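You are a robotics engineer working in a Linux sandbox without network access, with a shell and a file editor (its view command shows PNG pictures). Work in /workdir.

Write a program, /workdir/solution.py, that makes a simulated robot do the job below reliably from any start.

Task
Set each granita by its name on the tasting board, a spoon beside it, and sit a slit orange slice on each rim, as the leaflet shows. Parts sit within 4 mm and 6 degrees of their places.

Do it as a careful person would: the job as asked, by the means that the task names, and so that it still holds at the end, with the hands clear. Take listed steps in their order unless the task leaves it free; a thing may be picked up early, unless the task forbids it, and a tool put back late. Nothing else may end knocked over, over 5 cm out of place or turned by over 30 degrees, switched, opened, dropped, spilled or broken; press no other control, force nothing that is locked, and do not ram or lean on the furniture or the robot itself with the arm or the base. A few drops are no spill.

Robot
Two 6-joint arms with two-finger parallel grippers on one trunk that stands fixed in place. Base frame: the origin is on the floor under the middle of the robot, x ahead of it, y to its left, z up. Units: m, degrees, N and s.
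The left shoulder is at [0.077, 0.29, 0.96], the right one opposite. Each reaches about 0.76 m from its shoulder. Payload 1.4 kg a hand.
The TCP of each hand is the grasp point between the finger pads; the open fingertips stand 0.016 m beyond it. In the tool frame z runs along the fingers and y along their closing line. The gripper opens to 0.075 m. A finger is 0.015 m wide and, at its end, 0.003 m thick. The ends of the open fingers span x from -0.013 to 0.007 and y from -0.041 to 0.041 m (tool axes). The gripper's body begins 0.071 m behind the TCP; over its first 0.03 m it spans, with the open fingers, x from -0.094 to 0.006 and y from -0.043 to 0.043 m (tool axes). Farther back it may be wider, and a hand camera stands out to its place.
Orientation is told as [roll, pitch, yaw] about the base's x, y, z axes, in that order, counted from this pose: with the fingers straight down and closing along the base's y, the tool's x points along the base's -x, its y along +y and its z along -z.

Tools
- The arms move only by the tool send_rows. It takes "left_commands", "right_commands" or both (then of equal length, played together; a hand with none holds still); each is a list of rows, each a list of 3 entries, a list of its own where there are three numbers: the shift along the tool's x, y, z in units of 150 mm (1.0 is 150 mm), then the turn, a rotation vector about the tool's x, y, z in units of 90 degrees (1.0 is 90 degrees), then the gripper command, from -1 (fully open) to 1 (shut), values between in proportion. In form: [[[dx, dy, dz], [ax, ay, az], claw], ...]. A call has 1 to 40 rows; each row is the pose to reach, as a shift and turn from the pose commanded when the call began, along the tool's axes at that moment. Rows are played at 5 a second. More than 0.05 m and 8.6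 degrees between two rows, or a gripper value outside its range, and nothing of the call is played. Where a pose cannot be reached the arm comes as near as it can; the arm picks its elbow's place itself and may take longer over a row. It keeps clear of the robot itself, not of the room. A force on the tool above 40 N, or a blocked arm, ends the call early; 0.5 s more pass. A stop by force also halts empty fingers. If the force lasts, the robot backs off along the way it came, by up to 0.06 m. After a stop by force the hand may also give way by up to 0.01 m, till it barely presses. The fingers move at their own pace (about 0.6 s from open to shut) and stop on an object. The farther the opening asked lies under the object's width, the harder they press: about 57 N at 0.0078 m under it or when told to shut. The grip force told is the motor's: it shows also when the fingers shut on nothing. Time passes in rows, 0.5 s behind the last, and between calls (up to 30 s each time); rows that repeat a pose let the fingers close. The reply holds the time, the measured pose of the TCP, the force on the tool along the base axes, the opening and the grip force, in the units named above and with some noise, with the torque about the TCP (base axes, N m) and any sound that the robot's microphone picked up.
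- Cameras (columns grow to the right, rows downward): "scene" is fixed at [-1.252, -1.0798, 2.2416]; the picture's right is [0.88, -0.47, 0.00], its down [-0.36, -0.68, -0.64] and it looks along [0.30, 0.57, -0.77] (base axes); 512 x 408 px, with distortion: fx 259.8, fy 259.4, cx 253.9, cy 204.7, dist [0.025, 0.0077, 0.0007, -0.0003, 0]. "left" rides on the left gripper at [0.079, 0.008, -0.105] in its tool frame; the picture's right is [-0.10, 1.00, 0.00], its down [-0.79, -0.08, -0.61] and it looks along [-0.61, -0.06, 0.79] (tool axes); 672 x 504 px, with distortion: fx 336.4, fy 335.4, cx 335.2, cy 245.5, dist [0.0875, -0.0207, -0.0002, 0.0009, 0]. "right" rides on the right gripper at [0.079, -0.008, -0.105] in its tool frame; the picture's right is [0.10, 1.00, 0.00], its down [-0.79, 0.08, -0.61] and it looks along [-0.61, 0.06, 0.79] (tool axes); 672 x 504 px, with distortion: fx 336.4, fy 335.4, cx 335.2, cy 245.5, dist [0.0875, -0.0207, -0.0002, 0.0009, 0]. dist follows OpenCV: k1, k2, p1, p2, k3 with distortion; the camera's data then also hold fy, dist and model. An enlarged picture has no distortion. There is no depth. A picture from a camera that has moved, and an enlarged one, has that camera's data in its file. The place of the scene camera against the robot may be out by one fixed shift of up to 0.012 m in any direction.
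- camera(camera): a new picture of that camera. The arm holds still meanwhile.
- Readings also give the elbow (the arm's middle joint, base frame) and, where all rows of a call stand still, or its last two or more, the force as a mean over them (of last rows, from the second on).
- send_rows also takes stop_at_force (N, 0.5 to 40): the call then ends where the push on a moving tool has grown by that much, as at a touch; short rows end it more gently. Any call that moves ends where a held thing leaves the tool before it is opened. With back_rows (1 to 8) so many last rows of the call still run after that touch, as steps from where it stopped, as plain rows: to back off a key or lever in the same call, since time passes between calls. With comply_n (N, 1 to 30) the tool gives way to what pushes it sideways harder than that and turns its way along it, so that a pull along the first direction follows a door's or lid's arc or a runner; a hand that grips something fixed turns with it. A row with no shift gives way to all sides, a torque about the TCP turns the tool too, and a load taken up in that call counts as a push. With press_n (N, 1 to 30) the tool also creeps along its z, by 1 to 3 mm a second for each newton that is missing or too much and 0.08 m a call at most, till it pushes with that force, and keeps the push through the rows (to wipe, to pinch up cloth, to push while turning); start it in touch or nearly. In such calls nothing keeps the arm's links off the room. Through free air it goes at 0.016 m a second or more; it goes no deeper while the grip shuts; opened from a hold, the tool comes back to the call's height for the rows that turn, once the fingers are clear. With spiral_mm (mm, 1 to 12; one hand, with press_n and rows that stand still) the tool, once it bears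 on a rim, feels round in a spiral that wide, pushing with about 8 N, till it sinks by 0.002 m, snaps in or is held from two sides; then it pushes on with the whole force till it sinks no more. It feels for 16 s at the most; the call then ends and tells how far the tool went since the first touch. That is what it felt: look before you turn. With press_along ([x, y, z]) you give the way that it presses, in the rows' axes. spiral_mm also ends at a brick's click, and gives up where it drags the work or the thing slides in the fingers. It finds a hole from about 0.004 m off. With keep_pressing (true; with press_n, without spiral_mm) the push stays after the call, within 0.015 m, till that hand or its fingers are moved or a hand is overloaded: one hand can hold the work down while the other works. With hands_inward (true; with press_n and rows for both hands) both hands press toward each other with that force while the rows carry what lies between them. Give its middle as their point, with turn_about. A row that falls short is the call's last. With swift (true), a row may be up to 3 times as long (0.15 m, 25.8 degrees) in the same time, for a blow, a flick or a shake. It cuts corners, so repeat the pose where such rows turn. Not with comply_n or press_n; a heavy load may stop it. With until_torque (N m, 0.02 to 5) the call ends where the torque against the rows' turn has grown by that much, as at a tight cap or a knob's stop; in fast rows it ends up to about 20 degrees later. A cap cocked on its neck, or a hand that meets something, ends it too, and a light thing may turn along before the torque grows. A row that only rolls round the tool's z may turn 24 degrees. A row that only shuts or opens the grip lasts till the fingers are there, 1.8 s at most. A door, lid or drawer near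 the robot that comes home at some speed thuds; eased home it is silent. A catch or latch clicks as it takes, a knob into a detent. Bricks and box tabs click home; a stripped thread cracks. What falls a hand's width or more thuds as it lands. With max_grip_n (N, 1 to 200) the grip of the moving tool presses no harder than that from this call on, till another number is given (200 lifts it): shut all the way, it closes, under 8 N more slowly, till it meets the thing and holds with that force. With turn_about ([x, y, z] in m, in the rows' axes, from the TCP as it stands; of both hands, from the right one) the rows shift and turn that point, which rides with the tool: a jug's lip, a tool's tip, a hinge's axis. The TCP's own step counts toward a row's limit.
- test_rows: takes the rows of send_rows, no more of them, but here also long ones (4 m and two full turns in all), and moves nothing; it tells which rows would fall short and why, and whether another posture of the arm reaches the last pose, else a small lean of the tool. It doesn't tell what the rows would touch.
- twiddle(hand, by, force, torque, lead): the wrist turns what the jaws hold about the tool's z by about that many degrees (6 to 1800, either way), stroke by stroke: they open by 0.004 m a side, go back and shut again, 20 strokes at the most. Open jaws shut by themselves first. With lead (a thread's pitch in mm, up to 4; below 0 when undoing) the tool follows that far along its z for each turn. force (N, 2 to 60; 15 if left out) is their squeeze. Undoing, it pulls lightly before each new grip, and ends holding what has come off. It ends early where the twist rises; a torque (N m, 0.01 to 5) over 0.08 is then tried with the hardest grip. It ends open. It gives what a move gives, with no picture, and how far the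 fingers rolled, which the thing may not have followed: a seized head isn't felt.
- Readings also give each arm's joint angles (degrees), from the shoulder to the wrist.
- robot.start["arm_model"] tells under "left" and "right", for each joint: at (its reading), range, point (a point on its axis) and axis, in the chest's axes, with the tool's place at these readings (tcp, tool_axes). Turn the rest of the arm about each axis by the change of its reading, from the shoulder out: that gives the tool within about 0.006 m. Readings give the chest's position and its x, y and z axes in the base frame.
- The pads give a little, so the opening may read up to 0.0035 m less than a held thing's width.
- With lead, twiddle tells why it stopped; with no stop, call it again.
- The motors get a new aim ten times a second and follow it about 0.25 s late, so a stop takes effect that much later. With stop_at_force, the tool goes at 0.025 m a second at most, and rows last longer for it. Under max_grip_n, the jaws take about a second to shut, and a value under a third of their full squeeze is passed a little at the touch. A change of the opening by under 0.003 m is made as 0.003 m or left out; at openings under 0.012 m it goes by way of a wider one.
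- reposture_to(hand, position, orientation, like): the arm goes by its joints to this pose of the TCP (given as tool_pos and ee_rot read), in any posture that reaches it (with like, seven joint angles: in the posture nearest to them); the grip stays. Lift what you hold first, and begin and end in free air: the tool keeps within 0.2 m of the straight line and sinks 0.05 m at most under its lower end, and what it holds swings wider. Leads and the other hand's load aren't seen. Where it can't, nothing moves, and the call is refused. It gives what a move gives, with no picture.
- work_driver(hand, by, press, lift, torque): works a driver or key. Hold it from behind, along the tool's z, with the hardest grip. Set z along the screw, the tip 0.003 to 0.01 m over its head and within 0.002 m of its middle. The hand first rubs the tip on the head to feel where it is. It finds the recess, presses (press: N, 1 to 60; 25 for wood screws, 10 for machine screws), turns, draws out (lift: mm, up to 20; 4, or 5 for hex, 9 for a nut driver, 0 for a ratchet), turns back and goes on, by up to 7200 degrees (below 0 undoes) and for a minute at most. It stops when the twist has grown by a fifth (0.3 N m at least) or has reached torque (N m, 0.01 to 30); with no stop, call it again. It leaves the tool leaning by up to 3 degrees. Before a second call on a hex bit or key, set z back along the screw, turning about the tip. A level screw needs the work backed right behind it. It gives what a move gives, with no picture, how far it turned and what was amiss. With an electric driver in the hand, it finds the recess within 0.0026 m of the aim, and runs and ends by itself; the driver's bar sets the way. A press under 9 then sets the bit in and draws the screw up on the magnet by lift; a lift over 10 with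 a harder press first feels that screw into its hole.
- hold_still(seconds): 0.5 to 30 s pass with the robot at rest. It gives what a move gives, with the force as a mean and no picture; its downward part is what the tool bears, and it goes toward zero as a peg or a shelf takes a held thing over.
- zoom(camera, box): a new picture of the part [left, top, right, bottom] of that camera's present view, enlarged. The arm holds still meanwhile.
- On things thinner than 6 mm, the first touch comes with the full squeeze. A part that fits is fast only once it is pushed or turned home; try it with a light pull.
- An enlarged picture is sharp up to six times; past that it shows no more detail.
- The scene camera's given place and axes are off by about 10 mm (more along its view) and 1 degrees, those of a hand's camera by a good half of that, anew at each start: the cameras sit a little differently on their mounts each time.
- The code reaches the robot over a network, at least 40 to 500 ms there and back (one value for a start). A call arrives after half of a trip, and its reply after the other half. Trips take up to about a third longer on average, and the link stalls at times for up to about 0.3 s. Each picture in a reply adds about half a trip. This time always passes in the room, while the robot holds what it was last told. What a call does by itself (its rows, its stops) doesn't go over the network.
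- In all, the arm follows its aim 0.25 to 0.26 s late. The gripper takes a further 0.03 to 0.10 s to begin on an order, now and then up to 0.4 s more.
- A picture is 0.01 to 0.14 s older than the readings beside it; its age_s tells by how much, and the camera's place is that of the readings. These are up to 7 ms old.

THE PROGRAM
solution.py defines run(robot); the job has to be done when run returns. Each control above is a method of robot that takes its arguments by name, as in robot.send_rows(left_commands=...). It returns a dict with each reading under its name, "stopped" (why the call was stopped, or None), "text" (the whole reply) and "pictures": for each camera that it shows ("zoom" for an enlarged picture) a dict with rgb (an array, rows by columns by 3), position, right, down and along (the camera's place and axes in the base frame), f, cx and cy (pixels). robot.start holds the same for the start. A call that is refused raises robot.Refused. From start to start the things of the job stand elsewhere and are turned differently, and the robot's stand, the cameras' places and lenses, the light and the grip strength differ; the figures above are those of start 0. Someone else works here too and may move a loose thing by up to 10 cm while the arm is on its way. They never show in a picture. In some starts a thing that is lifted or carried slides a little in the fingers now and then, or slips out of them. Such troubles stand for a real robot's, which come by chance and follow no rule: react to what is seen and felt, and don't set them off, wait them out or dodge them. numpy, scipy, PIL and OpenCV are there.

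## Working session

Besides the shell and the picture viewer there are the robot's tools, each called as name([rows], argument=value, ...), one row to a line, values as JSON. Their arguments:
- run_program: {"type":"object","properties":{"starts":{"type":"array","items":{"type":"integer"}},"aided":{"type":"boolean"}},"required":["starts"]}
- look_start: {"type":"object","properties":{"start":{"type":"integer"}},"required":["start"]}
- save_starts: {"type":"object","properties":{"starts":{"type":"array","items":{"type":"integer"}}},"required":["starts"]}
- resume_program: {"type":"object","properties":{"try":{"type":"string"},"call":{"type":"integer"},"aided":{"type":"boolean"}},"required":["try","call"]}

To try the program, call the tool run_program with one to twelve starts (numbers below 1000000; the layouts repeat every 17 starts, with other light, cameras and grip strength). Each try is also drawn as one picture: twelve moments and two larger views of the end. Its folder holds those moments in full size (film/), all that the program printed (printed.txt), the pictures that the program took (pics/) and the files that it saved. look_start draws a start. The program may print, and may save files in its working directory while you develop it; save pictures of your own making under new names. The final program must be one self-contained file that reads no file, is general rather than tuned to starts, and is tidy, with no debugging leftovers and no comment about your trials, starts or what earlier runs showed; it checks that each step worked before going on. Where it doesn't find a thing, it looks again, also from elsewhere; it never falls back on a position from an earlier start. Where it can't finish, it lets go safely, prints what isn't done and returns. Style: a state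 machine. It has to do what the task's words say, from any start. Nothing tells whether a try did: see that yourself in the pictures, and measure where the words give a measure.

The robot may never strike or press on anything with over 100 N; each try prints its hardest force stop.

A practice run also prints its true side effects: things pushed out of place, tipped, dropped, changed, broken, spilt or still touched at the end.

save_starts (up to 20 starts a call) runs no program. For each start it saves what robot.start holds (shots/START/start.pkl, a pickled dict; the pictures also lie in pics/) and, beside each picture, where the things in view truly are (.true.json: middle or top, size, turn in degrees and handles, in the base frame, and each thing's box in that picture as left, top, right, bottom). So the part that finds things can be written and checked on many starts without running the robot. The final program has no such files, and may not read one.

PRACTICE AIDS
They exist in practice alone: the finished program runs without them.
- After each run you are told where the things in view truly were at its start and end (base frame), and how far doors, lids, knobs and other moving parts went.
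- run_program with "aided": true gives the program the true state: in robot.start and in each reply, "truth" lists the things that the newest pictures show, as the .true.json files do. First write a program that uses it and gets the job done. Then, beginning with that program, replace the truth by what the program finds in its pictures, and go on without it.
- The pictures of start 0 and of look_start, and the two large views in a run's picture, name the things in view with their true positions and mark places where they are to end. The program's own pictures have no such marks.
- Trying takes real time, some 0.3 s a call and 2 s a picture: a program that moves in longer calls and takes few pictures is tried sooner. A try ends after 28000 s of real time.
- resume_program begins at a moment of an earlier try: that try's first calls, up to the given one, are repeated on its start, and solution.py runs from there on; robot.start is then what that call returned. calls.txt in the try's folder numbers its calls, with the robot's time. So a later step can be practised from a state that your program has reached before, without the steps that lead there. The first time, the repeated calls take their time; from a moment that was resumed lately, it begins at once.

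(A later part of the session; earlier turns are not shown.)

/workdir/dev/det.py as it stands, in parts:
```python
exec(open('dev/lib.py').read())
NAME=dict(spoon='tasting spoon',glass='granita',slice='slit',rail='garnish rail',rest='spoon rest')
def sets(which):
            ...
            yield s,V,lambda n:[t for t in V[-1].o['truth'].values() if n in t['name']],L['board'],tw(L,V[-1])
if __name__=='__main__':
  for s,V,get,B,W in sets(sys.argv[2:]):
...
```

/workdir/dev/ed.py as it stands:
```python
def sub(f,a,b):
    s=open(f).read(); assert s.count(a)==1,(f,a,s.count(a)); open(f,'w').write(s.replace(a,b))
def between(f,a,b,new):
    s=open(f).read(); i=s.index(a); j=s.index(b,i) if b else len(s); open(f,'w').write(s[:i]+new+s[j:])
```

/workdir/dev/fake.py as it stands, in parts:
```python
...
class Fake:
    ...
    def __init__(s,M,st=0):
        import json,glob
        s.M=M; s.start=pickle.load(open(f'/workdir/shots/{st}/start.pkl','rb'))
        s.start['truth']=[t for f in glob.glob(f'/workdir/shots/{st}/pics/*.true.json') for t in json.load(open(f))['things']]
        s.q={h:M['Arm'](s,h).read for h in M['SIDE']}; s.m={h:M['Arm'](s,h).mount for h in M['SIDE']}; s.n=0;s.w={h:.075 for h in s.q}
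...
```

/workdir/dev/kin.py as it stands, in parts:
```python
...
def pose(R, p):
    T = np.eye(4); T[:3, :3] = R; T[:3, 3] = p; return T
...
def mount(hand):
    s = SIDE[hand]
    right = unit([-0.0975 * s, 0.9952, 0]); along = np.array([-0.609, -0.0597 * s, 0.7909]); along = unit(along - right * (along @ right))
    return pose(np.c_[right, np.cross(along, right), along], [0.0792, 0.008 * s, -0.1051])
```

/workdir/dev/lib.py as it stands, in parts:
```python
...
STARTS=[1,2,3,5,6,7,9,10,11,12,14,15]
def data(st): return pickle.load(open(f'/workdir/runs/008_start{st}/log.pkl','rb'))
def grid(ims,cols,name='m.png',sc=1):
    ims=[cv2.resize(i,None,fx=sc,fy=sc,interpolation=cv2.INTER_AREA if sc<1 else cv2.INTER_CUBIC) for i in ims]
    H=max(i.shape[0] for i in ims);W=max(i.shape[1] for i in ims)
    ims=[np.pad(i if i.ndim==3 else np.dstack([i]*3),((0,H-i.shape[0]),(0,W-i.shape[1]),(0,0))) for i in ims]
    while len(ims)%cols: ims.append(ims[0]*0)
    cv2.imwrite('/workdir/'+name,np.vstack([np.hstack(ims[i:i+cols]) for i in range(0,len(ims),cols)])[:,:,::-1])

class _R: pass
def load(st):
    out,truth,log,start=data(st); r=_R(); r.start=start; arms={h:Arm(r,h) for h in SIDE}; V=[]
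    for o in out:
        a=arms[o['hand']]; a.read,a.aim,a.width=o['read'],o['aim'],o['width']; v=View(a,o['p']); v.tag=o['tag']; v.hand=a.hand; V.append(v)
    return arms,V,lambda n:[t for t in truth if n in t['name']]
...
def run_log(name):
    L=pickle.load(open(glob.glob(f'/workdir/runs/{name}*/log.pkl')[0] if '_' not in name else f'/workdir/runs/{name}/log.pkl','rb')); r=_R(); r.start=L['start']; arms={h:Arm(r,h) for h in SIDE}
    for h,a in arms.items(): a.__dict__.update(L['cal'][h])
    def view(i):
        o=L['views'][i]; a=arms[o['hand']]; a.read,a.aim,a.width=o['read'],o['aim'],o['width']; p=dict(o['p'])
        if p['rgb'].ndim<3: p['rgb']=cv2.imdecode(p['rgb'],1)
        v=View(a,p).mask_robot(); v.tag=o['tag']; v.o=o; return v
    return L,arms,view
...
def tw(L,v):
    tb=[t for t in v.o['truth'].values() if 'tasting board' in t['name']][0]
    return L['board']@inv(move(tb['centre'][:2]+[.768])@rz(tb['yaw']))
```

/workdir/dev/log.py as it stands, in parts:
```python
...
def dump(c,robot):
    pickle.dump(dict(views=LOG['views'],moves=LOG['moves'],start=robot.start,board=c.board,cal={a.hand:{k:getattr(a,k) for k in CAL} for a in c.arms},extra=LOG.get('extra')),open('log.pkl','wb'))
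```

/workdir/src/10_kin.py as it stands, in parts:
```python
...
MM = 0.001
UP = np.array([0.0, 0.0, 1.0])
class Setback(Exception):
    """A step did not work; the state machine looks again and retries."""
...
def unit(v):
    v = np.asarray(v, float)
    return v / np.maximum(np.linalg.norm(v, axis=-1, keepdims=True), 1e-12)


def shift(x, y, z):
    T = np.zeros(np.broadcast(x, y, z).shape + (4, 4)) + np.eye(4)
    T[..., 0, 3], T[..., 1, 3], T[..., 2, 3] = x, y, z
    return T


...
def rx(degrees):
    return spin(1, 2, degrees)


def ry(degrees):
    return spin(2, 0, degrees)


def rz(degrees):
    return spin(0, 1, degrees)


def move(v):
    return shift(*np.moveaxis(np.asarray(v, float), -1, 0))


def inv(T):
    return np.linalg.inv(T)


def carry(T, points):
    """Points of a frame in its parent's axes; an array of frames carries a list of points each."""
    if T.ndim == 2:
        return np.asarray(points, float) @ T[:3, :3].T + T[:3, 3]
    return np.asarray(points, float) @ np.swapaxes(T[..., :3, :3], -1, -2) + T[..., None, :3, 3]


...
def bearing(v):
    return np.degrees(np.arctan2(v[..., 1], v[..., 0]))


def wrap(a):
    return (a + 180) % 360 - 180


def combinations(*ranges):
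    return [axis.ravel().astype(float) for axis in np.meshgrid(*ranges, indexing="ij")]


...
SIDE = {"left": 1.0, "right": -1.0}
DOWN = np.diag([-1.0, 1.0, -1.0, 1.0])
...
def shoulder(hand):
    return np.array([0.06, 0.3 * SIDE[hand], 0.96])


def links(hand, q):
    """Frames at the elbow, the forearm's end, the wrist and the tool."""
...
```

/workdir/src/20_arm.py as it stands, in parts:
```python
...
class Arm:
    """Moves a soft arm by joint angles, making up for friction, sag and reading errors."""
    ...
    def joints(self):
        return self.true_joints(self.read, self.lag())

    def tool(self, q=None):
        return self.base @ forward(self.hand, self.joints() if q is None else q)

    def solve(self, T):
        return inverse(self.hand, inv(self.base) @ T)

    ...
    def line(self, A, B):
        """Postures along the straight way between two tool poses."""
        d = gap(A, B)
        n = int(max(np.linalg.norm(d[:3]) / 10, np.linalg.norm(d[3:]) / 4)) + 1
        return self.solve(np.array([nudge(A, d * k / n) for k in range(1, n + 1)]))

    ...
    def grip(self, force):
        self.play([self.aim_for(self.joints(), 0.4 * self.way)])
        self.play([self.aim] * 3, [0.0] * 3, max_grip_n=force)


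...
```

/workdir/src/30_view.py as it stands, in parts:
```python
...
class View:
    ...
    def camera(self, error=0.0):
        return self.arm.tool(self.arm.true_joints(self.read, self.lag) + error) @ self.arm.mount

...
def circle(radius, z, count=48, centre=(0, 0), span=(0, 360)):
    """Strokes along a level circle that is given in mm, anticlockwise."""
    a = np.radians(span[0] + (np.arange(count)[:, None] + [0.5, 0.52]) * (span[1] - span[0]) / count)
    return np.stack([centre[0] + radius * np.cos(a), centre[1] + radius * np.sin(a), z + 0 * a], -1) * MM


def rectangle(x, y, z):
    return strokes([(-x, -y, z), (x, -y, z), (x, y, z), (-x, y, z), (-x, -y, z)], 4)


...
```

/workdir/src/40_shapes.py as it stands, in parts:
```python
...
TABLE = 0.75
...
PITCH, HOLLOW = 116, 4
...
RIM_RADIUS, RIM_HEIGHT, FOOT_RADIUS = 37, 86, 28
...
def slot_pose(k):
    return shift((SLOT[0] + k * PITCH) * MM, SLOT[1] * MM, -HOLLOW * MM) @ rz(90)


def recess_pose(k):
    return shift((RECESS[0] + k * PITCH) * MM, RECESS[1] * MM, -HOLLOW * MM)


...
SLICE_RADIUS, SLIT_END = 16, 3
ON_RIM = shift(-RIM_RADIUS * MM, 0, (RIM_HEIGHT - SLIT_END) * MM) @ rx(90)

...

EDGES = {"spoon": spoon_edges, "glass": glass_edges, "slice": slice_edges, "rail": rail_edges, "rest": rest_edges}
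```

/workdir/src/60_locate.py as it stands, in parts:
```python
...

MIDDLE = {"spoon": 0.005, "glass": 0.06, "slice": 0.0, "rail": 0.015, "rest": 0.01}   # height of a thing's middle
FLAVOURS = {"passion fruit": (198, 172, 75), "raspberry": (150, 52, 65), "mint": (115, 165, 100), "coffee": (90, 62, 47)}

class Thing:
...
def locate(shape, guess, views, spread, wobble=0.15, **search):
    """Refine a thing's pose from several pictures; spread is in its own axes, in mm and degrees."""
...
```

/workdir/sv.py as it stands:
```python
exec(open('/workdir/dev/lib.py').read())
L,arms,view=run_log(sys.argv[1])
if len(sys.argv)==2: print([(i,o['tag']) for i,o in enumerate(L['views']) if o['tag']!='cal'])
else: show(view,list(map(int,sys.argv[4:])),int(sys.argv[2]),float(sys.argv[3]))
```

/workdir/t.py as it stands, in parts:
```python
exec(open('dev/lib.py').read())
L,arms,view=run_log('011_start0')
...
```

View /workdir/m.png

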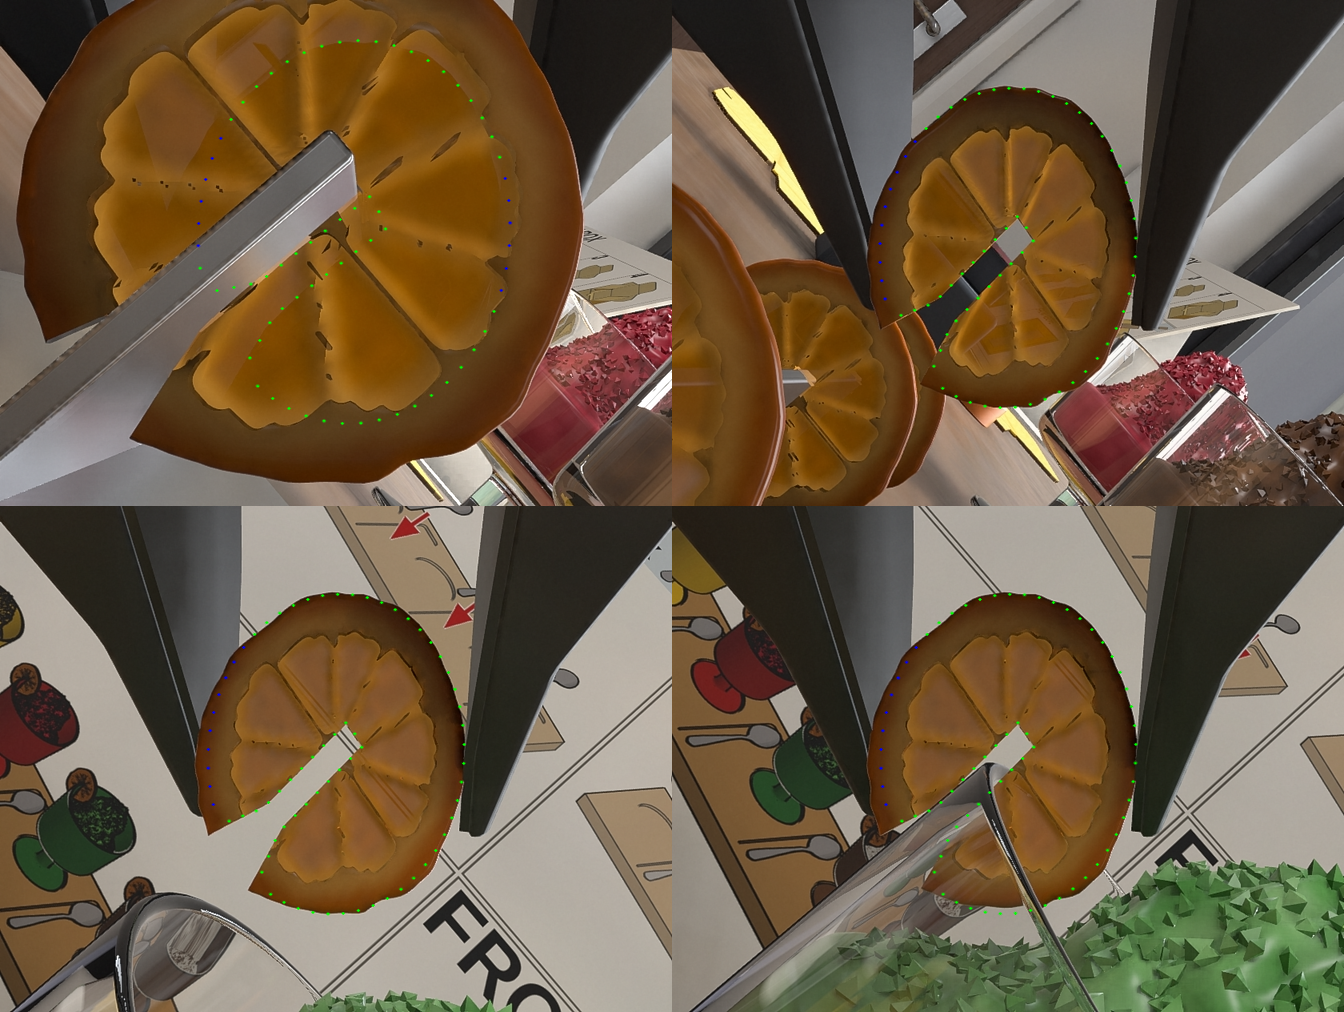

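```bash
cd /workdir && cat > src/70_space.py <<'E'


# ---------------------------------------------------------------- free space

# A solid is (low corner, high corner) in mm: a box if these are x, y, z, a ring or disc if they are radius, z.
SOLIDS = {
    "spoon": [((-59, -5, 0), (-25, 5, 6)), ((-25, -3, 3), (22, 3, 8.5)), ((22, -12.3, 0), (59, 12.3, 8))],
    "glass": [((35.4, 70), (37.8, 86)), ((-9, 37), (36.3, 69)), ((-9, 69), (25, 78)), ((-9, 78), (20.5, 94)),
              ((-9, 94), (17, 101)), ((-9, 101), (11, 107)), ((-9, 0), (8, 40)), ((-9, 0), (28, 4))],
    "slice": [((-9, -1.5), (16, 1.5))],
    "rail": [((-75, -22, 0), (75, 22, 4)), ((-70, -1, 0), (70, 1, 34))],
    "rest": [((-85, -52, 0), (85, 52, 5)), ((-80, 28, 0), (80, 51, 14)), ((-80, -51, 0), (80, -41, 14))],
    "board": [((-245, -75, -18), (245, 75, -4)), ((-245, 63, -4), (245, 75, 0)), ((-245, -75, -4), (245, -63, 0))]
    + [((-243.5 + k * PITCH, -75, -4), (min(245, -156.5 + k * PITCH), 75, 0)) for k in range(5)],
    "leaflet": [((-290, 0, 0), (290, 200, 290))],
    "robot": [((-120, -435, 0), (172, 435, 867)), ((-120, -80, 0), (60, 80, 1700)),
              ((0, 245, 0), (115, 355, 1000)), ((0, -355, 0), (115, -245, 1000))],
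    "parked": [((-140, -50, 0), (290, 50, 390))],
}
SKYLINE = TABLE + 0.125   # nothing that stands on the table is taller


@functools.cache
def hull(kind):
    """Points on a kind of thing that span its solids."""
    return np.vstack([np.array(list(itertools.product(*zip(low, high)))) * MM if len(low) == 3 else
                      np.vstack([circle(high[0], z, 14)[:, 0] for z in (low[1], high[1])]) for low, high in SOLIDS[kind]])


def distance(points, things, floor=TABLE):
    """Distance in mm from each point to the table or the nearest of the things."""
    flat = points.reshape(-1, 3)
    least = (flat[:, 2] - floor) / MM
    for thing in things:
        size = np.linalg.norm(hull(thing.kind), axis=1).max()
        near = np.flatnonzero(np.sum((flat - thing.pose[:3, 3]) ** 2, axis=1) < (size + 0.075) ** 2)
        local = carry(inv(thing.pose), flat[near]) / MM
        if len(SOLIDS[thing.kind][0][0]) == 2:
            local = np.c_[np.hypot(local[:, 0], local[:, 1]), local[:, 2]]
        for low, high in SOLIDS[thing.kind] * bool(len(near)):
            out = np.maximum(low - local, local - high)
            least[near] = np.minimum(least[near], np.linalg.norm(np.maximum(out, 0), axis=1) + np.minimum(out.max(axis=1), 0))
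    return least.reshape(points.shape[:-1])


def hand_balls(width):
    """Balls (x, y, z, radius in mm) that cover the hand, with more room the farther from the fingertips."""
    balls = []
    for z, count in ((9, 4), (4, 4), (-2, 4), (-9, 5), (-17, 5), (-27, 5), (-38, 5), (-50, 5), (-63, 5)):
        r = np.interp(-z, [-9, 2, 15, 34, 63], [1, 2, 3.1, 7, 13])
        for x in np.linspace(8.3 - r, -6 + 0.9 * (z - 9) + r, count):
            balls += [(x, side * (width / MM / 2 + r), z, r + max(0, -z - 9) * 0.08) for side in (1, -1)]
    balls += [(x, y, -82, 22) for x in (-10, -44, -78) for y in (-34, 0, 34)]
    balls += [(-44, 0, -120, 40), (-44, 0, -166, 50), (76, 0, -122, 26), (42, 0, -130, 14), (12, 0, -130, 14)]
    return np.array(balls)


def clearance(arm, q, width, things, load=None):
    """Least room in mm that hand, arm and load (points in tool axes) have in each posture."""
    balls = hand_balls(width)
    if load is not None:
        balls = np.vstack([balls, np.c_[load / MM, np.zeros(len(load))]])
    elbow, end = (link[:, None, :3, 3] for link in links(arm.hand, q)[:2])
    forearm = elbow + (end - elbow) * np.linspace(0, 1, 4)[:, None]
    points = np.concatenate([carry(arm.tool(q), balls[:, :3] * MM), forearm], axis=1)
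    return (distance(points, things) - np.r_[balls[:, 3], 55, 45, 45, 50]).min(axis=1)


def line_of_sight(arm, q, point, things, beyond):
    """Least room in mm round the camera's line to a point, from so far off that point."""
    eyes = (arm.tool(q) @ arm.mount)[:, :3, 3]
    return distance(np.linspace(point + beyond * unit(eyes - point), eyes, 22), things, 0).min(axis=0)


def strain(arm, q):
    """How awkward postures are: near the joints' ends or nearly stretched."""
    spare = arm.spare(q)
    cost = np.sum(np.maximum(0, 1 - spare / [15, 15, 25, 14, 18, 14]) ** 2 * [3, 3, 8, 3, 3, 3], axis=-1)
    return np.where(spare.min(axis=-1) > 1.5, cost + 3 * np.maximum(0, 4 - spare.min(axis=-1)), np.inf)


def stations(arm, q, level=False):
    """A posture, and others that are raised from it and drawn back toward the shoulder, the lowest first."""
    T = arm.tool(q)
    back = unit((shoulder(arm.hand) - T[:3, 3]) * [1, 1, 0])
    rise, pull = np.array([(15, 0), (15, 70), (35, 10), (35, 70), (35, 130), (80, 25), (80, 90), (130, 45), (130, 110)]).T * MM
    raised = arm.solve(move(rise[:, None] * UP + pull[:, None] * back) @ T)
    raised = np.vstack([raised] + [q - [0, lift, -0.5 * lift, 0.3 * lift, 0, 0] for lift in (12, 25) if not level])
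    return [q] + list(raised[strain(arm, raised) < 12])


def route(arm, goal, things, room, load=None, level=False):
    """Postures that lead to a goal posture with so much room; level keeps a load upright.

    A loaded hand takes the shortest way. An empty one keeps over the skyline where it can.
    """
    def leg(a, b):
        return arm.line(arm.tool(a), arm.tool(b)) if level else np.linspace(a, b, int(length(a, b) / 12) + 2)[1:]

    def length(a, b):
        return np.linalg.norm((a - b) * [10, 9, 6, 4, 3, 2])

    def keeps(values, wanted, gone, slope):
        ramps = np.minimum(values[0] + slope * gone, values[-1] + slope * (gone[-1] - gone))
        return (values >= np.minimum(wanted, ramps - 1.5)).all()

    start = arm.joints()
    options = sorted(itertools.product(stations(arm, start, level), stations(arm, goal, level)),
                     key=lambda via: 1.2 * length(start, via[0]) + length(*via) + 1.2 * length(via[1], goal))
    for high, wanted in [(True, room)] * (load is None) + [(False, room), (False, room / 2)]:
        for first, second in options:
            knots = np.vstack([start, leg(start, first), leg(first, second), leg(second, goal)])
            tips = arm.tool(knots)[:, :3, 3] / MM
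            gone = np.r_[0, np.cumsum(np.linalg.norm(np.diff(tips, axis=0), axis=1))]
            if (keeps(arm.spare(knots).min(axis=1), 2, gone, 0) and np.abs(np.diff(knots, axis=0)).max() < 25
                    and keeps(tips[:, 2], high * SKYLINE / MM, gone, 0.5)
                    and keeps(clearance(arm, knots, arm.width, things, load), wanted, gone, 0.15)):
                return knots[1:]
    raise Setback(f"the {arm.hand} arm has no free way")


def viewpoint(arm, at, things, reach=0.26, elevation=60, heading=None, roll=None, floor=TABLE):
    """The posture for seeing a point clear of the fingers that is nearest to the wishes given, or None."""
    headings, elevations, rolls, scales = combinations(
        range(-165, 166, 15), range(15, 91, 7), range(-110, 111, 22), (0.85, 1, 1.2, 1.5, 1.9))
    tools = (move(at) @ rz(headings) @ ry(elevations - 90) @ rz(rolls) @ shift(0, 0, reach * scales)
             @ ry(17) @ DOWN @ move(-arm.mount[:3, 3]))
    q = arm.solve(tools)
    cost = np.abs(elevations - elevation) / 10 + 6 * np.abs(np.log(scales)) + np.abs(q - arm.joints()).max(axis=1) / 120
    cost += np.abs(q[:, 4]) / 100 + (np.abs(rolls) / 100 if roll is None else np.abs(rolls - roll) / 15)
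    cost += 2 * strain(arm, q) + (0 if heading is None else np.abs(wrap(headings - heading)) / 15)
    order = np.argsort(cost)[:min(600, np.isfinite(cost).sum())]
    for k in range(0, len(order), 50):
        batch = q[order[k:k + 50]]
        balls = hand_balls(arm.width) * MM
        lowest = (carry(arm.tool(batch), balls[:, :3])[..., 2] - balls[:, 3]).min(axis=1)
        free = (lowest > floor) & (clearance(arm, batch, arm.width, things) > 24)
        free &= line_of_sight(arm, batch, at, things, 0.065) > 10
        if free.any():
            return batch[free][0]
    return None
E
cat > src/75_plan.py <<'E'


# ---------------------------------------------------------------- choosing grips and the order of work

# Poses are those of the tool in a thing's frame, turns are the thing's symmetries, opening is the fingers'
# gap beside it, lift is how far it is raised and approach from how far the empty fingers come.
Grips = collections.namedtuple("Grips", "poses costs turns opening lift approach")


def fingertip(tilt):
    """The tool tilted toward +x, with the lower corner of its fingertips at the origin."""
    return ry(-tilt) @ DOWN @ shift(np.interp(tilt, [-10, 10], [0.004, -0.008]), 0, -0.010)


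def spoon_grips():
    """Across the handle's arch, from either end."""
    along, heading, tilt, lean, depth = combinations((-32, -20, -8, 2), (0, 180), range(-30, 61, 6), (-10, 0, 10), (4.2, 2.6))
    poses = shift(along * MM, 0, 0.006) @ rz(heading) @ rx(lean) @ shift(0, 0, -depth * MM) @ fingertip(tilt)
    costs = ((along + 5) / 16) ** 2 + np.abs(lean) / 5 + np.maximum(0, tilt - 40) / 15 + np.maximum(0, 20 - tilt) / 40
    return Grips(poses, costs + 1.5 * (4.2 - depth), np.eye(4)[None], 0.016, 0.02, 0.02)


def glass_grips():
    """A pinch on the wall at either side, between the rim and the granita."""
    side, tilt = combinations((1, -1), range(10, 76, 5))
    poses = shift(0, side * RIM_RADIUS * MM, RIM_HEIGHT * MM) @ rx(-4 * side) @ shift(0, 0, -0.013) @ fingertip(tilt)
    return Grips(poses, np.abs(tilt - 35) / 20, rz(np.arange(0, 360, 8)), 0.014, 0.026, 0.03)


def slice_grips():
    """Across the peel, leaning out from the glass so that the inner finger stays above the granita.

    The second set reaches down the peel of a slice that lies flat.
    """
    heading, lean, tilt = combinations((90, -90), range(35, 66, 5), range(-40, 71, 5))
    upright = rx(-90) @ ry(-lean) @ rz(heading) @ shift(0, 0, -0.0045) @ fingertip(tilt)
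    costs = np.abs(lean - 52) / 20 + np.maximum(0, tilt - 45) / 10 + np.maximum(0, -tilt) / 20
    heading, tilt = combinations((-150, -140, -130, 30, 40, 50), range(0, 51, 10))
    flat = rz(heading) @ shift(0, 0, -0.0017) @ fingertip(tilt)
    return Grips(np.concatenate([upright, flat]), np.r_[costs, 5 + tilt / 25], ry(np.array([0, 180])), 0.039, 0.028, 0.02)


GRIPS = {"spoon": spoon_grips(), "glass": glass_grips(), "slice": slice_grips()}
Leg = collections.namedtuple("Leg", "cost arm grip start_turn end_turn")


def backed_off(tools, by):
    """Tool poses moved as nearly upward as the fingers can go without crossing what is between them."""
    closing = tools[..., :3, 1]
    return move(by * unit(UP - closing * closing[..., 2:])) @ tools


def grip_costs(arm, grips, pose, things):
    """For each grip, what it costs at a thing's pose, and with which of the thing's symmetries."""
    tools = (pose @ grips.turns)[None] @ grips.poses[:, None]
    q = arm.solve(np.array([tools, backed_off(tools, grips.approach), shift(0, 0, grips.lift) @ tools]))
    costs = strain(arm, q).max(axis=0)
    for level in q:
        left = np.isfinite(costs)
        room = clearance(arm, level[left], grips.opening, things)
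        costs[left] += np.where(room > -2, 3 * np.exp(-np.maximum(room, -2) / 2), np.inf)
    left = np.isfinite(costs)
    costs[left] += 2.5 * (line_of_sight(arm, q[1][left], tools[left][:, :3, 3], things, 0.025) < 1)
    return costs.min(axis=1), grips.turns[costs.argmin(axis=1)]


def easiest(grips, starts, ends):
    """The easiest way from one pose to another in one grip, given each arm's grip costs at both."""
    legs = []
    for arm, (at_start, start_turns) in starts.items():
        at_end, end_turns = ends[arm]
        costs = at_start + at_end + grips.costs
        k = costs.argmin()
        legs.append(Leg(costs[k], arm, grips.poses[k], start_turns[k], end_turns[k]))
    return min(legs, key=lambda leg: leg.cost)
E
python3 - <<'E'
exec(open('/workdir/dev/ed.py').read())
f='/workdir/src/40_shapes.py'
sub(f,'ON_RIM = shift(-RIM_RADIUS * MM, 0,','ON_RIM = shift(-(RIM_RADIUS - 0.4) * MM, 0,')
sub(f,'"rail": rail_edges, "rest": rest_edges}','"rail": rail_edges, "rest": rest_edges,\n         "board": board_edges}')
f='/workdir/src/60_locate.py'
sub(f,'"rest": 0.01}   # height','"rest": 0.01, "board": 0.0}   # height')
E
cat > dev/feas.py <<'E'
exec(open('dev/lib.py').read())
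def layout(st):
    r=_R();r.start=pickle.load(open(f'shots/{st}/start.pkl','rb'));arms=[Arm(r,h) for h in SIDE]
    T=data(st)[1] if st in STARTS else list({(t['name'],tuple(t['centre'])):t for f in glob.glob(f'shots/{st}/pics/*.true.json') for t in json.load(open(f))['things']}.values())
    get=lambda n:[t for t in T if n in t['name']]
    at=lambda t,z,dy=0:move(t['centre'][:2]+[z])@rz(t['yaw']+dy)
    B=at(get('board')[0],.768); R=at(get('rail')[0],.75)
    L=[('board',B,None),('rail',R,None),('rest',at(get('spoon rest')[0],.75),None)]
    L+=[('spoon',at(t,t['centre'][2]-.004,180),None) for t in get('tasting spoon')]
    L+=[('glass',at(get(n)[0],.75),n) for n in FLAVOURS if get(n)]
    L+=[('slice',R@shift(x,0,.031)@rz(90)@rx(90),None) for x in (-.054,-.018,.018,.054)]
    return L
if not os.path.exists('dev/layouts.pkl'): pickle.dump([layout(s) for s in range(17)],open('dev/layouts.pkl','wb'))
LAY=pickle.load(open('dev/layouts.pkl','rb'))
r=_R();r.start=pickle.load(open(f'shots/0/start.pkl','rb'));arms=[Arm(r,h) for h in SIDE]
def leg(kind,a,b,things):
    g=GRIPS[kind]; l=easiest(g,{m:grip_costs(m,g,a,things) for m in arms},{m:grip_costs(m,g,b,things) for m in arms})
    if not np.isfinite(l.cost): return '  --- '
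    T=b@l.end_turn@l.grip; S=a@l.start_turn@l.grip; s='%s%.1f'%(l.arm.hand[0],l.cost)
    if kind=='slice': s+='(L%.0f t%.0f c%.0f,%.0f)'%(np.degrees(np.arcsin(abs(T[2,1]))),np.degrees(np.arcsin(abs(l.grip[2,2]))),*clearance(l.arm,l.arm.solve(np.array([S,T])),g.opening,things))
    else: s+='(t%.0f)'%np.degrees(np.arccos(-T[2,2]))
    return s+'e%.0f'%l.arm.solve(shift(0,0,g.lift)@np.array([S,T]))[:,2].min()
if __name__=='__main__':
  for st in range(17):
    t0=time.time();T=[Thing(*t) for t in LAY[st]];B=T[0].pose;T+=[Thing('leaflet',B@shift(0,.095,-.018)@rx(-10)),Thing('robot',np.eye(4))];o=[]
    of=lambda k:[t for t in T if t.kind==k]; but=lambda *x:[t for t in T if t not in x]
    if 's' in sys.argv[1]:
      for k,s in enumerate(of('spoon')): o.append(leg('spoon',s.pose,B@slot_pose(k),but(s)))
    if 'g' in sys.argv[1]:
      for g in of('glass'): o.append(leg('glass',g.pose,B@recess_pose(list(FLAVOURS).index(g.flavour)),but(g,*of('spoon'))))
    if 'o' in sys.argv[1]:
      for k,s in enumerate(of('slice')): o.append(leg('slice',s.pose,B@recess_pose(k)@ON_RIM,but(*of('slice'),*of('glass'),*of('spoon'))+[Thing('glass',B@recess_pose(j)) for j in range(4)]))
    print(st,*o,'%.1fs'%(time.time()-t0))
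E
python3 dev/feas.py sg > a.txt; python3 dev/feas.py o > b.txt; cat a.txt b.txt
```

```text
0 l3.1(t42)e33 r1.1(t36)e46 r1.1(t36)e68 r1.1(t36)e73 r1.3(t60)e43 l1.0(t50)e41 r1.0(t55)e51 r2.0(t70)e41 2.1s
1 l2.5(t42)e53 r1.4(t18)e87 r1.8(t0)e105 r2.0(t0)e124 r0.0(t35)e46 l1.7(t65)e41 r0.0(t35)e119 l1.3(t60)e47 3.1s
2 l8.0(t37)e31 r1.3(t42)e55 r1.1(t36)e66 r1.1(t36)e75 r1.5(t65)e44 l0.5(t45)e45 r0.5(t40)e41   ---  2.0s
3 l5.0(t49)e43 r1.7(t48)e51 r1.3(t42)e53   ---  r1.9(t70)e41 l1.5(t65)e47 r0.8(t50)e45 r1.3(t60)e46 1.6s
4 l1.3(t42)e47 r1.2(t36)e44 r1.1(t36)e67 r1.1(t36)e72 r1.5(t65)e52 l1.0(t55)e53 r0.5(t45)e52 r1.0(t55)e48 2.2s
5 r4.3(t42)e30 r1.1(t36)e57 r1.1(t36)e69 r1.8(t36)e67 r1.0(t55)e45 l1.3(t60)e45 r0.0(t35)e45 r2.1(t75)e43 2.1s
6 l1.3(t42)e57 r1.3(t42)e49 r1.1(t36)e60 r2.1(t30)e48 r1.8(t70)e45 l0.8(t50)e48 r0.3(t40)e45 r1.1(t55)e42 2.3s
7 l2.3(t36)e42 r1.6(t42)e40 r1.1(t36)e57 r1.1(t36)e69 r2.0(t75)e46 l1.3(t60)e47 r1.3(t60)e43   ---  2.0s
8 l4.5(t42)e33 r1.3(t42)e56 r1.1(t36)e62 r1.1(t36)e67 r1.5(t65)e49 l1.0(t55)e49 r0.3(t40)e48 r0.8(t50)e52 2.1s
9   ---  r2.4(t36)e39 r1.1(t36)e61 r1.1(t36)e69 r1.8(t70)e47 l0.7(t45)e42 r1.0(t55)e44 r1.8(t70)e46 2.0s
10 l4.1(t36)e43 l2.1(t54)e44 r1.8(t48)e42 r1.3(t42)e52   ---  l1.0(t55)e48 r1.3(t60)e46   ---  1.8s
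11   ---    ---  r1.7(t48)e50 r1.3(t42)e56   ---  l2.0(t70)e41 r1.3(t60)e47   ---  1.5s
12 l1.1(t36)e48 r1.3(t42)e55 r1.1(t36)e67   ---  r1.5(t65)e43 l0.5(t45)e44 r0.3(t40)e49 r0.8(t50)e46 2.2s
13 l2.0(t42)e45 r1.3(t42)e48 r1.1(t36)e62 r1.1(t36)e72 r1.8(t70)e44 l1.0(t55)e46 r0.3(t40)e47 r1.0(t55)e47 2.2s
14 r2.1(t42)e49 r1.1(t36)e57 r1.1(t36)e68 r1.1(t30)e50 r1.0(t55)e49 l1.1(t55)e42 r1.8(t70)e46 r0.8(t50)e51 2.1s
15 l4.6(t43)e47 l5.3(t48)e37 r1.7(t48)e51 r1.3(t42)e58   ---  l1.0(t55)e47 r1.3(t60)e47 r1.0(t55)e45 1.7s
16 l6.3(t43)e44 r1.3(t42)e49 r1.1(t36)e62 r1.1(t36)e71 r1.8(t70)e45 l0.7(t45)e42 r0.3(t40)e46 r2.1(t75)e42 2.0s
0 l1.0(L55 t30 c7,3)e55   ---  r7.8(L40 t55 c10,-1)e52 r7.2(L40 t50 c10,-1)e71 0.8s
1 l10.9(L60 t65 c-0,5)e46 l7.8(L40 t55 c10,-1)e52 l7.2(L40 t50 c10,-1)e51 l7.2(L40 t50 c10,-1)e46 1.0s
2 l1.4(L60 t25 c5,5)e52   ---  r8.3(L45 t60 c7,-1)e54 r7.2(L40 t50 c10,-1)e66 1.0s
3   ---    ---    ---  r7.2(L40 t50 c10,-1)e46 0.8s
4   ---    ---  r8.3(L40 t55 c3,-1)e50 r7.2(L40 t50 c10,-1)e69 0.8s
5 l1.9(L55 t55 c7,3)e57 l7.2(L40 t50 c10,-1)e56 r7.2(L40 t50 c10,-1)e56 r7.2(L40 t50 c10,-1)e77 0.9s
6 l0.9(L55 t35 c7,3)e67   ---    ---  r7.2(L40 t50 c10,-1)e61 0.9s
7 l1.4(L55 t50 c7,3)e70 l7.2(L40 t50 c10,-1)e76 l7.2(L40 t50 c10,-1)e55 r7.2(L40 t50 c10,-1)e55 0.9s
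8 l0.9(L55 t35 c7,3)e65 l7.2(L40 t50 c10,-1)e69 r7.8(L40 t55 c10,-1)e47 r7.2(L40 t50 c10,-1)e66 0.9s
9   ---    ---  r20.9(L40 t55 c3,-1)e33 r7.2(L40 t50 c10,-1)e62 0.9s
10 l0.9(L55 t45 c7,3)e53 l7.4(L40 t50 c10,-1)e60 l17.2(L40 t50 c10,-1)e42   ---  0.8s
11 l4.8(L45 t60 c7,0)e56 l7.9(L40 t55 c10,-1)e52 l8.4(L45 t60 c7,-1)e54 r10.4(L40 t60 c4,-1)e39 0.8s
12   ---    ---  r9.4(L45 t60 c2,-1)e54 r7.2(L40 t50 c10,-1)e66 0.8s
13 l5.2(L45 t60 c7,0)e64 l9.9(L40 t50 c8,-1)e45 l7.8(L40 t55 c10,-1)e54 r7.2(L40 t50 c10,-1)e61 1.0s
14 l2.5(L65 t20 c4,5)e48   ---  r7.2(L40 t50 c10,-1)e55 r7.2(L40 t50 c10,-1)e76 0.9s
15   ---    ---    ---  r11.5(L40 t60 c1,-1)e40 0.7s
16 l1.9(L55 t55 c7,3)e68 l7.2(L40 t50 c10,-1)e76 l7.4(L40 t50 c10,-1)e57 r7.2(L40 t50 c10,-1)e61 0.9s
```

```bash
cd /workdir && cat > t.py <<'E'
exec(open('dev/lib.py').read())
B=shift(0,0,.768); G=B@recess_pose(1); S=G@ON_RIM
R=shift(0,0,.75); SR=R@shift(0,0,.031)@rz(90)@rx(90)
def tab(name,S,things,w,floor=TABLE):
    print(name,w); b=hand_balls(w)
    for lean in range(20,81,10):
        o=[]
        for tilt in range(20,91,10):
            T=S@rx(-90)@ry(-lean)@rz(90)@shift(0,0,-.0045)@fingertip(tilt)
            d=distance(carry(T,b[:,:3]*MM),things,floor)-b[:,3]; k=d.argmin(); o.append('%5.1f(%3d,%3d,%4d)'%(d[k],*b[k,:3]))
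        print(lean,*o)
tab('own',S,[Thing('glass',G)],.039,0); tab('nb',S,[Thing('glass',B@recess_pose(0)),Thing('board',B)],.039); tab('rail',SR,[Thing('rail',R)],.039)
E
python3 t.py
```

```text
own 0.039
20  -5.3(  7,-20,   9)  -5.3(  7,-20,   9)  -5.3(  7,-20,   9)  -5.3(  7,-20,   9)  -5.3(  7,-20,   9)  -5.3(  7,-20,   9)  -5.4(  7,-20,   9)  -5.4(  7,-20,   9)
30  -4.3(  7,-20,   9)  -4.3(  7,-20,   9)  -4.3(  7,-20,   9)  -4.3(  7,-20,   9)  -4.3(  7,-20,   9)  -4.4(  7,-20,   9)  -4.5(  7,-20,   9)  -4.5(  7,-20,   9)
40  -1.4(  7,-20,   9)  -1.3(  7,-20,   9)  -1.3(  7,-20,   9)  -1.4(  7,-20,   9)  -1.4(  7,-20,   9)  -1.5(  7,-20,   9)  -1.6(  7,-20,   9)  -1.7(  7,-20,   9)
50   1.6(  7,-20,   9)   1.6(  7,-20,   9)   1.6(  7,-20,   9)   1.6(  7,-20,   9)   1.5(  7,-20,   9)   1.5(  7,-20,   9)   1.4(  7,-20,   9)   1.3(  7,-20,   9)
60   4.9(  7,-20,   9)   4.9(  7,-20,   9)   4.9(  7,-20,   9)   4.9(  7,-20,   9)   4.8(  7,-20,   9)   4.7(  7,-20,   9)   4.6(  7,-20,   9)   4.5(  7,-20,   9)
70   3.2(  7, 20,   9)   3.2(  7, 20,   9)   3.2(  7, 20,   9)   3.2(  7, 20,   9)   3.1(  7, 20,   9)   3.0(  7, 20,   9)   2.9(  7, 20,   9)   2.8(  7, 20,   9)
80  -0.4(  7, 20,   9)  -0.4(  7, 20,   9)  -0.4(  7, 20,   9)  -0.4(  7, 20,   9)  -0.5(  7, 20,   9)  -0.6(  7, 20,   9)  -0.7(  7, 20,   9)  -0.9(  7, 20,   9)
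nb 0.039
20  12.0(  4, 23, -17)  12.2(  4, 23, -17)  11.9(  2, 25, -27)  12.2(  2, 25, -27)  13.1( -6, 25, -27)  14.0( -6, 25, -27)  15.2(-13, 21,  -2)   2.9( 76,  0,-122)
30   4.4(-13, 29, -50)   5.7(  2, 25, -27)   6.2(  2, 25, -27)   6.9( -6, 25, -27)   8.1( -6, 25, -27)   9.4(-15, 25, -27)  11.7(-18, 23, -17)   8.2( 76,  0,-122)
40  -7.8( -4, 32, -63)  -6.2(-25, 29, -50)  -2.7(-37, 29, -50)   0.2(-37, 29, -50)   2.0(-15, 25, -27)   4.1(-20, 27, -38)   6.4(-23, 25, -27)   9.6(-25, 23, -17)
50 -19.3(-17, 32, -63) -15.9(-31, 32, -63) -15.1(-37, 29, -50) -10.6(-48, 29, -50)  -5.6(-20, 27, -38)  -2.7(-30, 27, -38)  -0.1(-32, 25, -27)   6.5(-32, 25, -27)
60 -22.2( -4, 32, -63) -20.6(-17, 32, -63) -20.8(-44, 32, -63) -16.1(-37, 29, -50) -12.1(-25, 29, -50)  -8.1(-37, 29, -50)  -3.7(-40, 27, -38)   6.4(-32, 25, -27)
70 -21.6(-10, 34, -82) -20.8(-44, 32, -63) -20.9(-44, 32, -63) -17.2(-44, 34, -82) -17.9(-44, 32, -63) -14.2(-48, 29, -50)  -3.5(-40, 27, -38)   7.3(-32, 25, -27)
80 -26.2(-10, 34, -82) -26.5(-10, 34, -82) -24.2(-44, 34, -82) -22.7(-31, 32, -63) -19.9(-57, 32, -63) -12.7(-40, 27, -38)  -0.9(-40, 27, -38)  10.0(-32, 25, -27)
rail 0.039
20  15.9(  7, 20,   9)  15.9(  7, 20,   9)  15.9(  7, 20,   9)  15.9(  7, 20,   9)   7.5( 76,  0,-122) -16.9( 76,  0,-122) -40.6( 76,  0,-122) -63.1( 76,  0,-122)
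30  12.9(  7, 20,   9)  12.9(  7, 20,   9)  12.9(  7, 20,   9)  12.9(  7, 20,   9)   7.3( 76,  0,-122) -15.1( 76,  0,-122) -37.0( 76,  0,-122) -57.8( 76,  0,-122)
40  10.3(  7, 20,   9)  10.3(  7, 20,   9)  10.3(  7, 20,   9)  10.3(  7, 20,   9)   7.0( 76,  0,-122) -12.8( 76,  0,-122) -32.2( 76,  0,-122) -50.5( 76,  0,-122)
50   8.2(  7, 20,   9)   8.2(  7, 20,   9)   8.2(  7, 20,   9)   8.2(  7, 20,   9)   6.7( 76,  0,-122)  -9.9( 76,  0,-122) -26.2( 76,  0,-122) -41.6( 76,  0,-122)
60   5.4(  7, 20,   9)   5.4(  7, 20,   9)   5.4(  7, 20,   9)   5.4(  7, 20,   9)   5.3(  7, 20,   9)  -6.6( 76,  0,-122) -19.3( 76,  0,-122) -31.2( 76,  0,-122)
70   1.9(  7, 20,   9)   1.9(  7, 20,   9)   1.9(  7, 20,   9)   0.5(-10, 34, -82)  -3.4(-10, 34, -82)  -7.9(-10, 34, -82) -13.0(-10, 34, -82) -19.8( 76,  0,-122)
80  -9.2(-10, 34, -82)  -9.9(-10, 34, -82) -11.0(-10, 34, -82) -12.6(-10, 34, -82) -14.6(-10, 34, -82) -16.9(-10, 34, -82) -19.4(-10, 34, -82) -22.1(-10, 34, -82)
```

```bash
cd /workdir && python3 sv.py 013_start18 && cat > t.py <<'E'
exec(open('dev/lib.py').read())
L,arms,view=run_log('013_start18'); ims=[]
for i,o in enumerate(L['views']):
    if o['tag'].startswith('hover') or (o['tag'].startswith('glass') and L['views'][i-1]['tag']==o['tag']):
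        v=view(i); n=['passion','raspberry','mint','coffee'][int(o['tag'].split()[1])-4]; t=[t for t in o['truth'].values() if n in t['name']][0]
        P,f=locate(glass_edges,tw(L,v)@move(t['centre'][:2]+[.75]),[v],[3,3,2,.5,.5,.01])
        P=P@rz(bearing(carry(inv(P),v.camera()[:3,3])))
        ys,zs=np.meshgrid(np.arange(-45,45,.2),np.arange(115,55,-.2)); im=v.at(carry(P,np.dstack([0*ys,ys,zs])*MM))[0].clip(0,255).astype(np.uint8).copy()
        for lo,hi in SOLIDS['glass']:
            for s in(1,-1): cv2.rectangle(im,(int((45+s*max(0,lo[0]))*5),int((115-lo[1])*5)),(int((45+s*hi[0])*5),int((115-hi[1])*5)),(0,255,255))
        e=carry(inv(P),v.camera()[:3,3]); cv2.putText(im,'%d el%.0f m%.2f'%(i,np.degrees(np.arctan2(e[2]-.086,e[0])),f.match),(4,16),0,.5,(255,255,0),1); ims.append(im)
grid(ims,4)
E
python3 t.py
```

```text
[(24, 'stock'), (25, 'stock'), (26, 'stock'), (27, 'stock'), (28, 'stock'), (29, 'stock'), (30, 'stock'), (31, 'stock'), (32, 'stock'), (33, 'stock'), (34, 'stock'), (35, 'stock'), (36, 'glass 7'), (37, 'glass 7'), (38, 'hover 7'), (39, 'slice 8'), (40, 'slice 8'), (41, 'slice 9'), (42, 'slice 9'), (43, 'spoon 0'), (44, 'spoon 0'), (45, 'spoon 1'), (46, 'spoon 1'), (47, 'spoon 2'), (48, 'spoon 2'), (49, 'spoon 3'), (50, 'spoon 3'), (51, 'glass 4'), (52, 'glass 4'), (53, 'hover 4')]
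```

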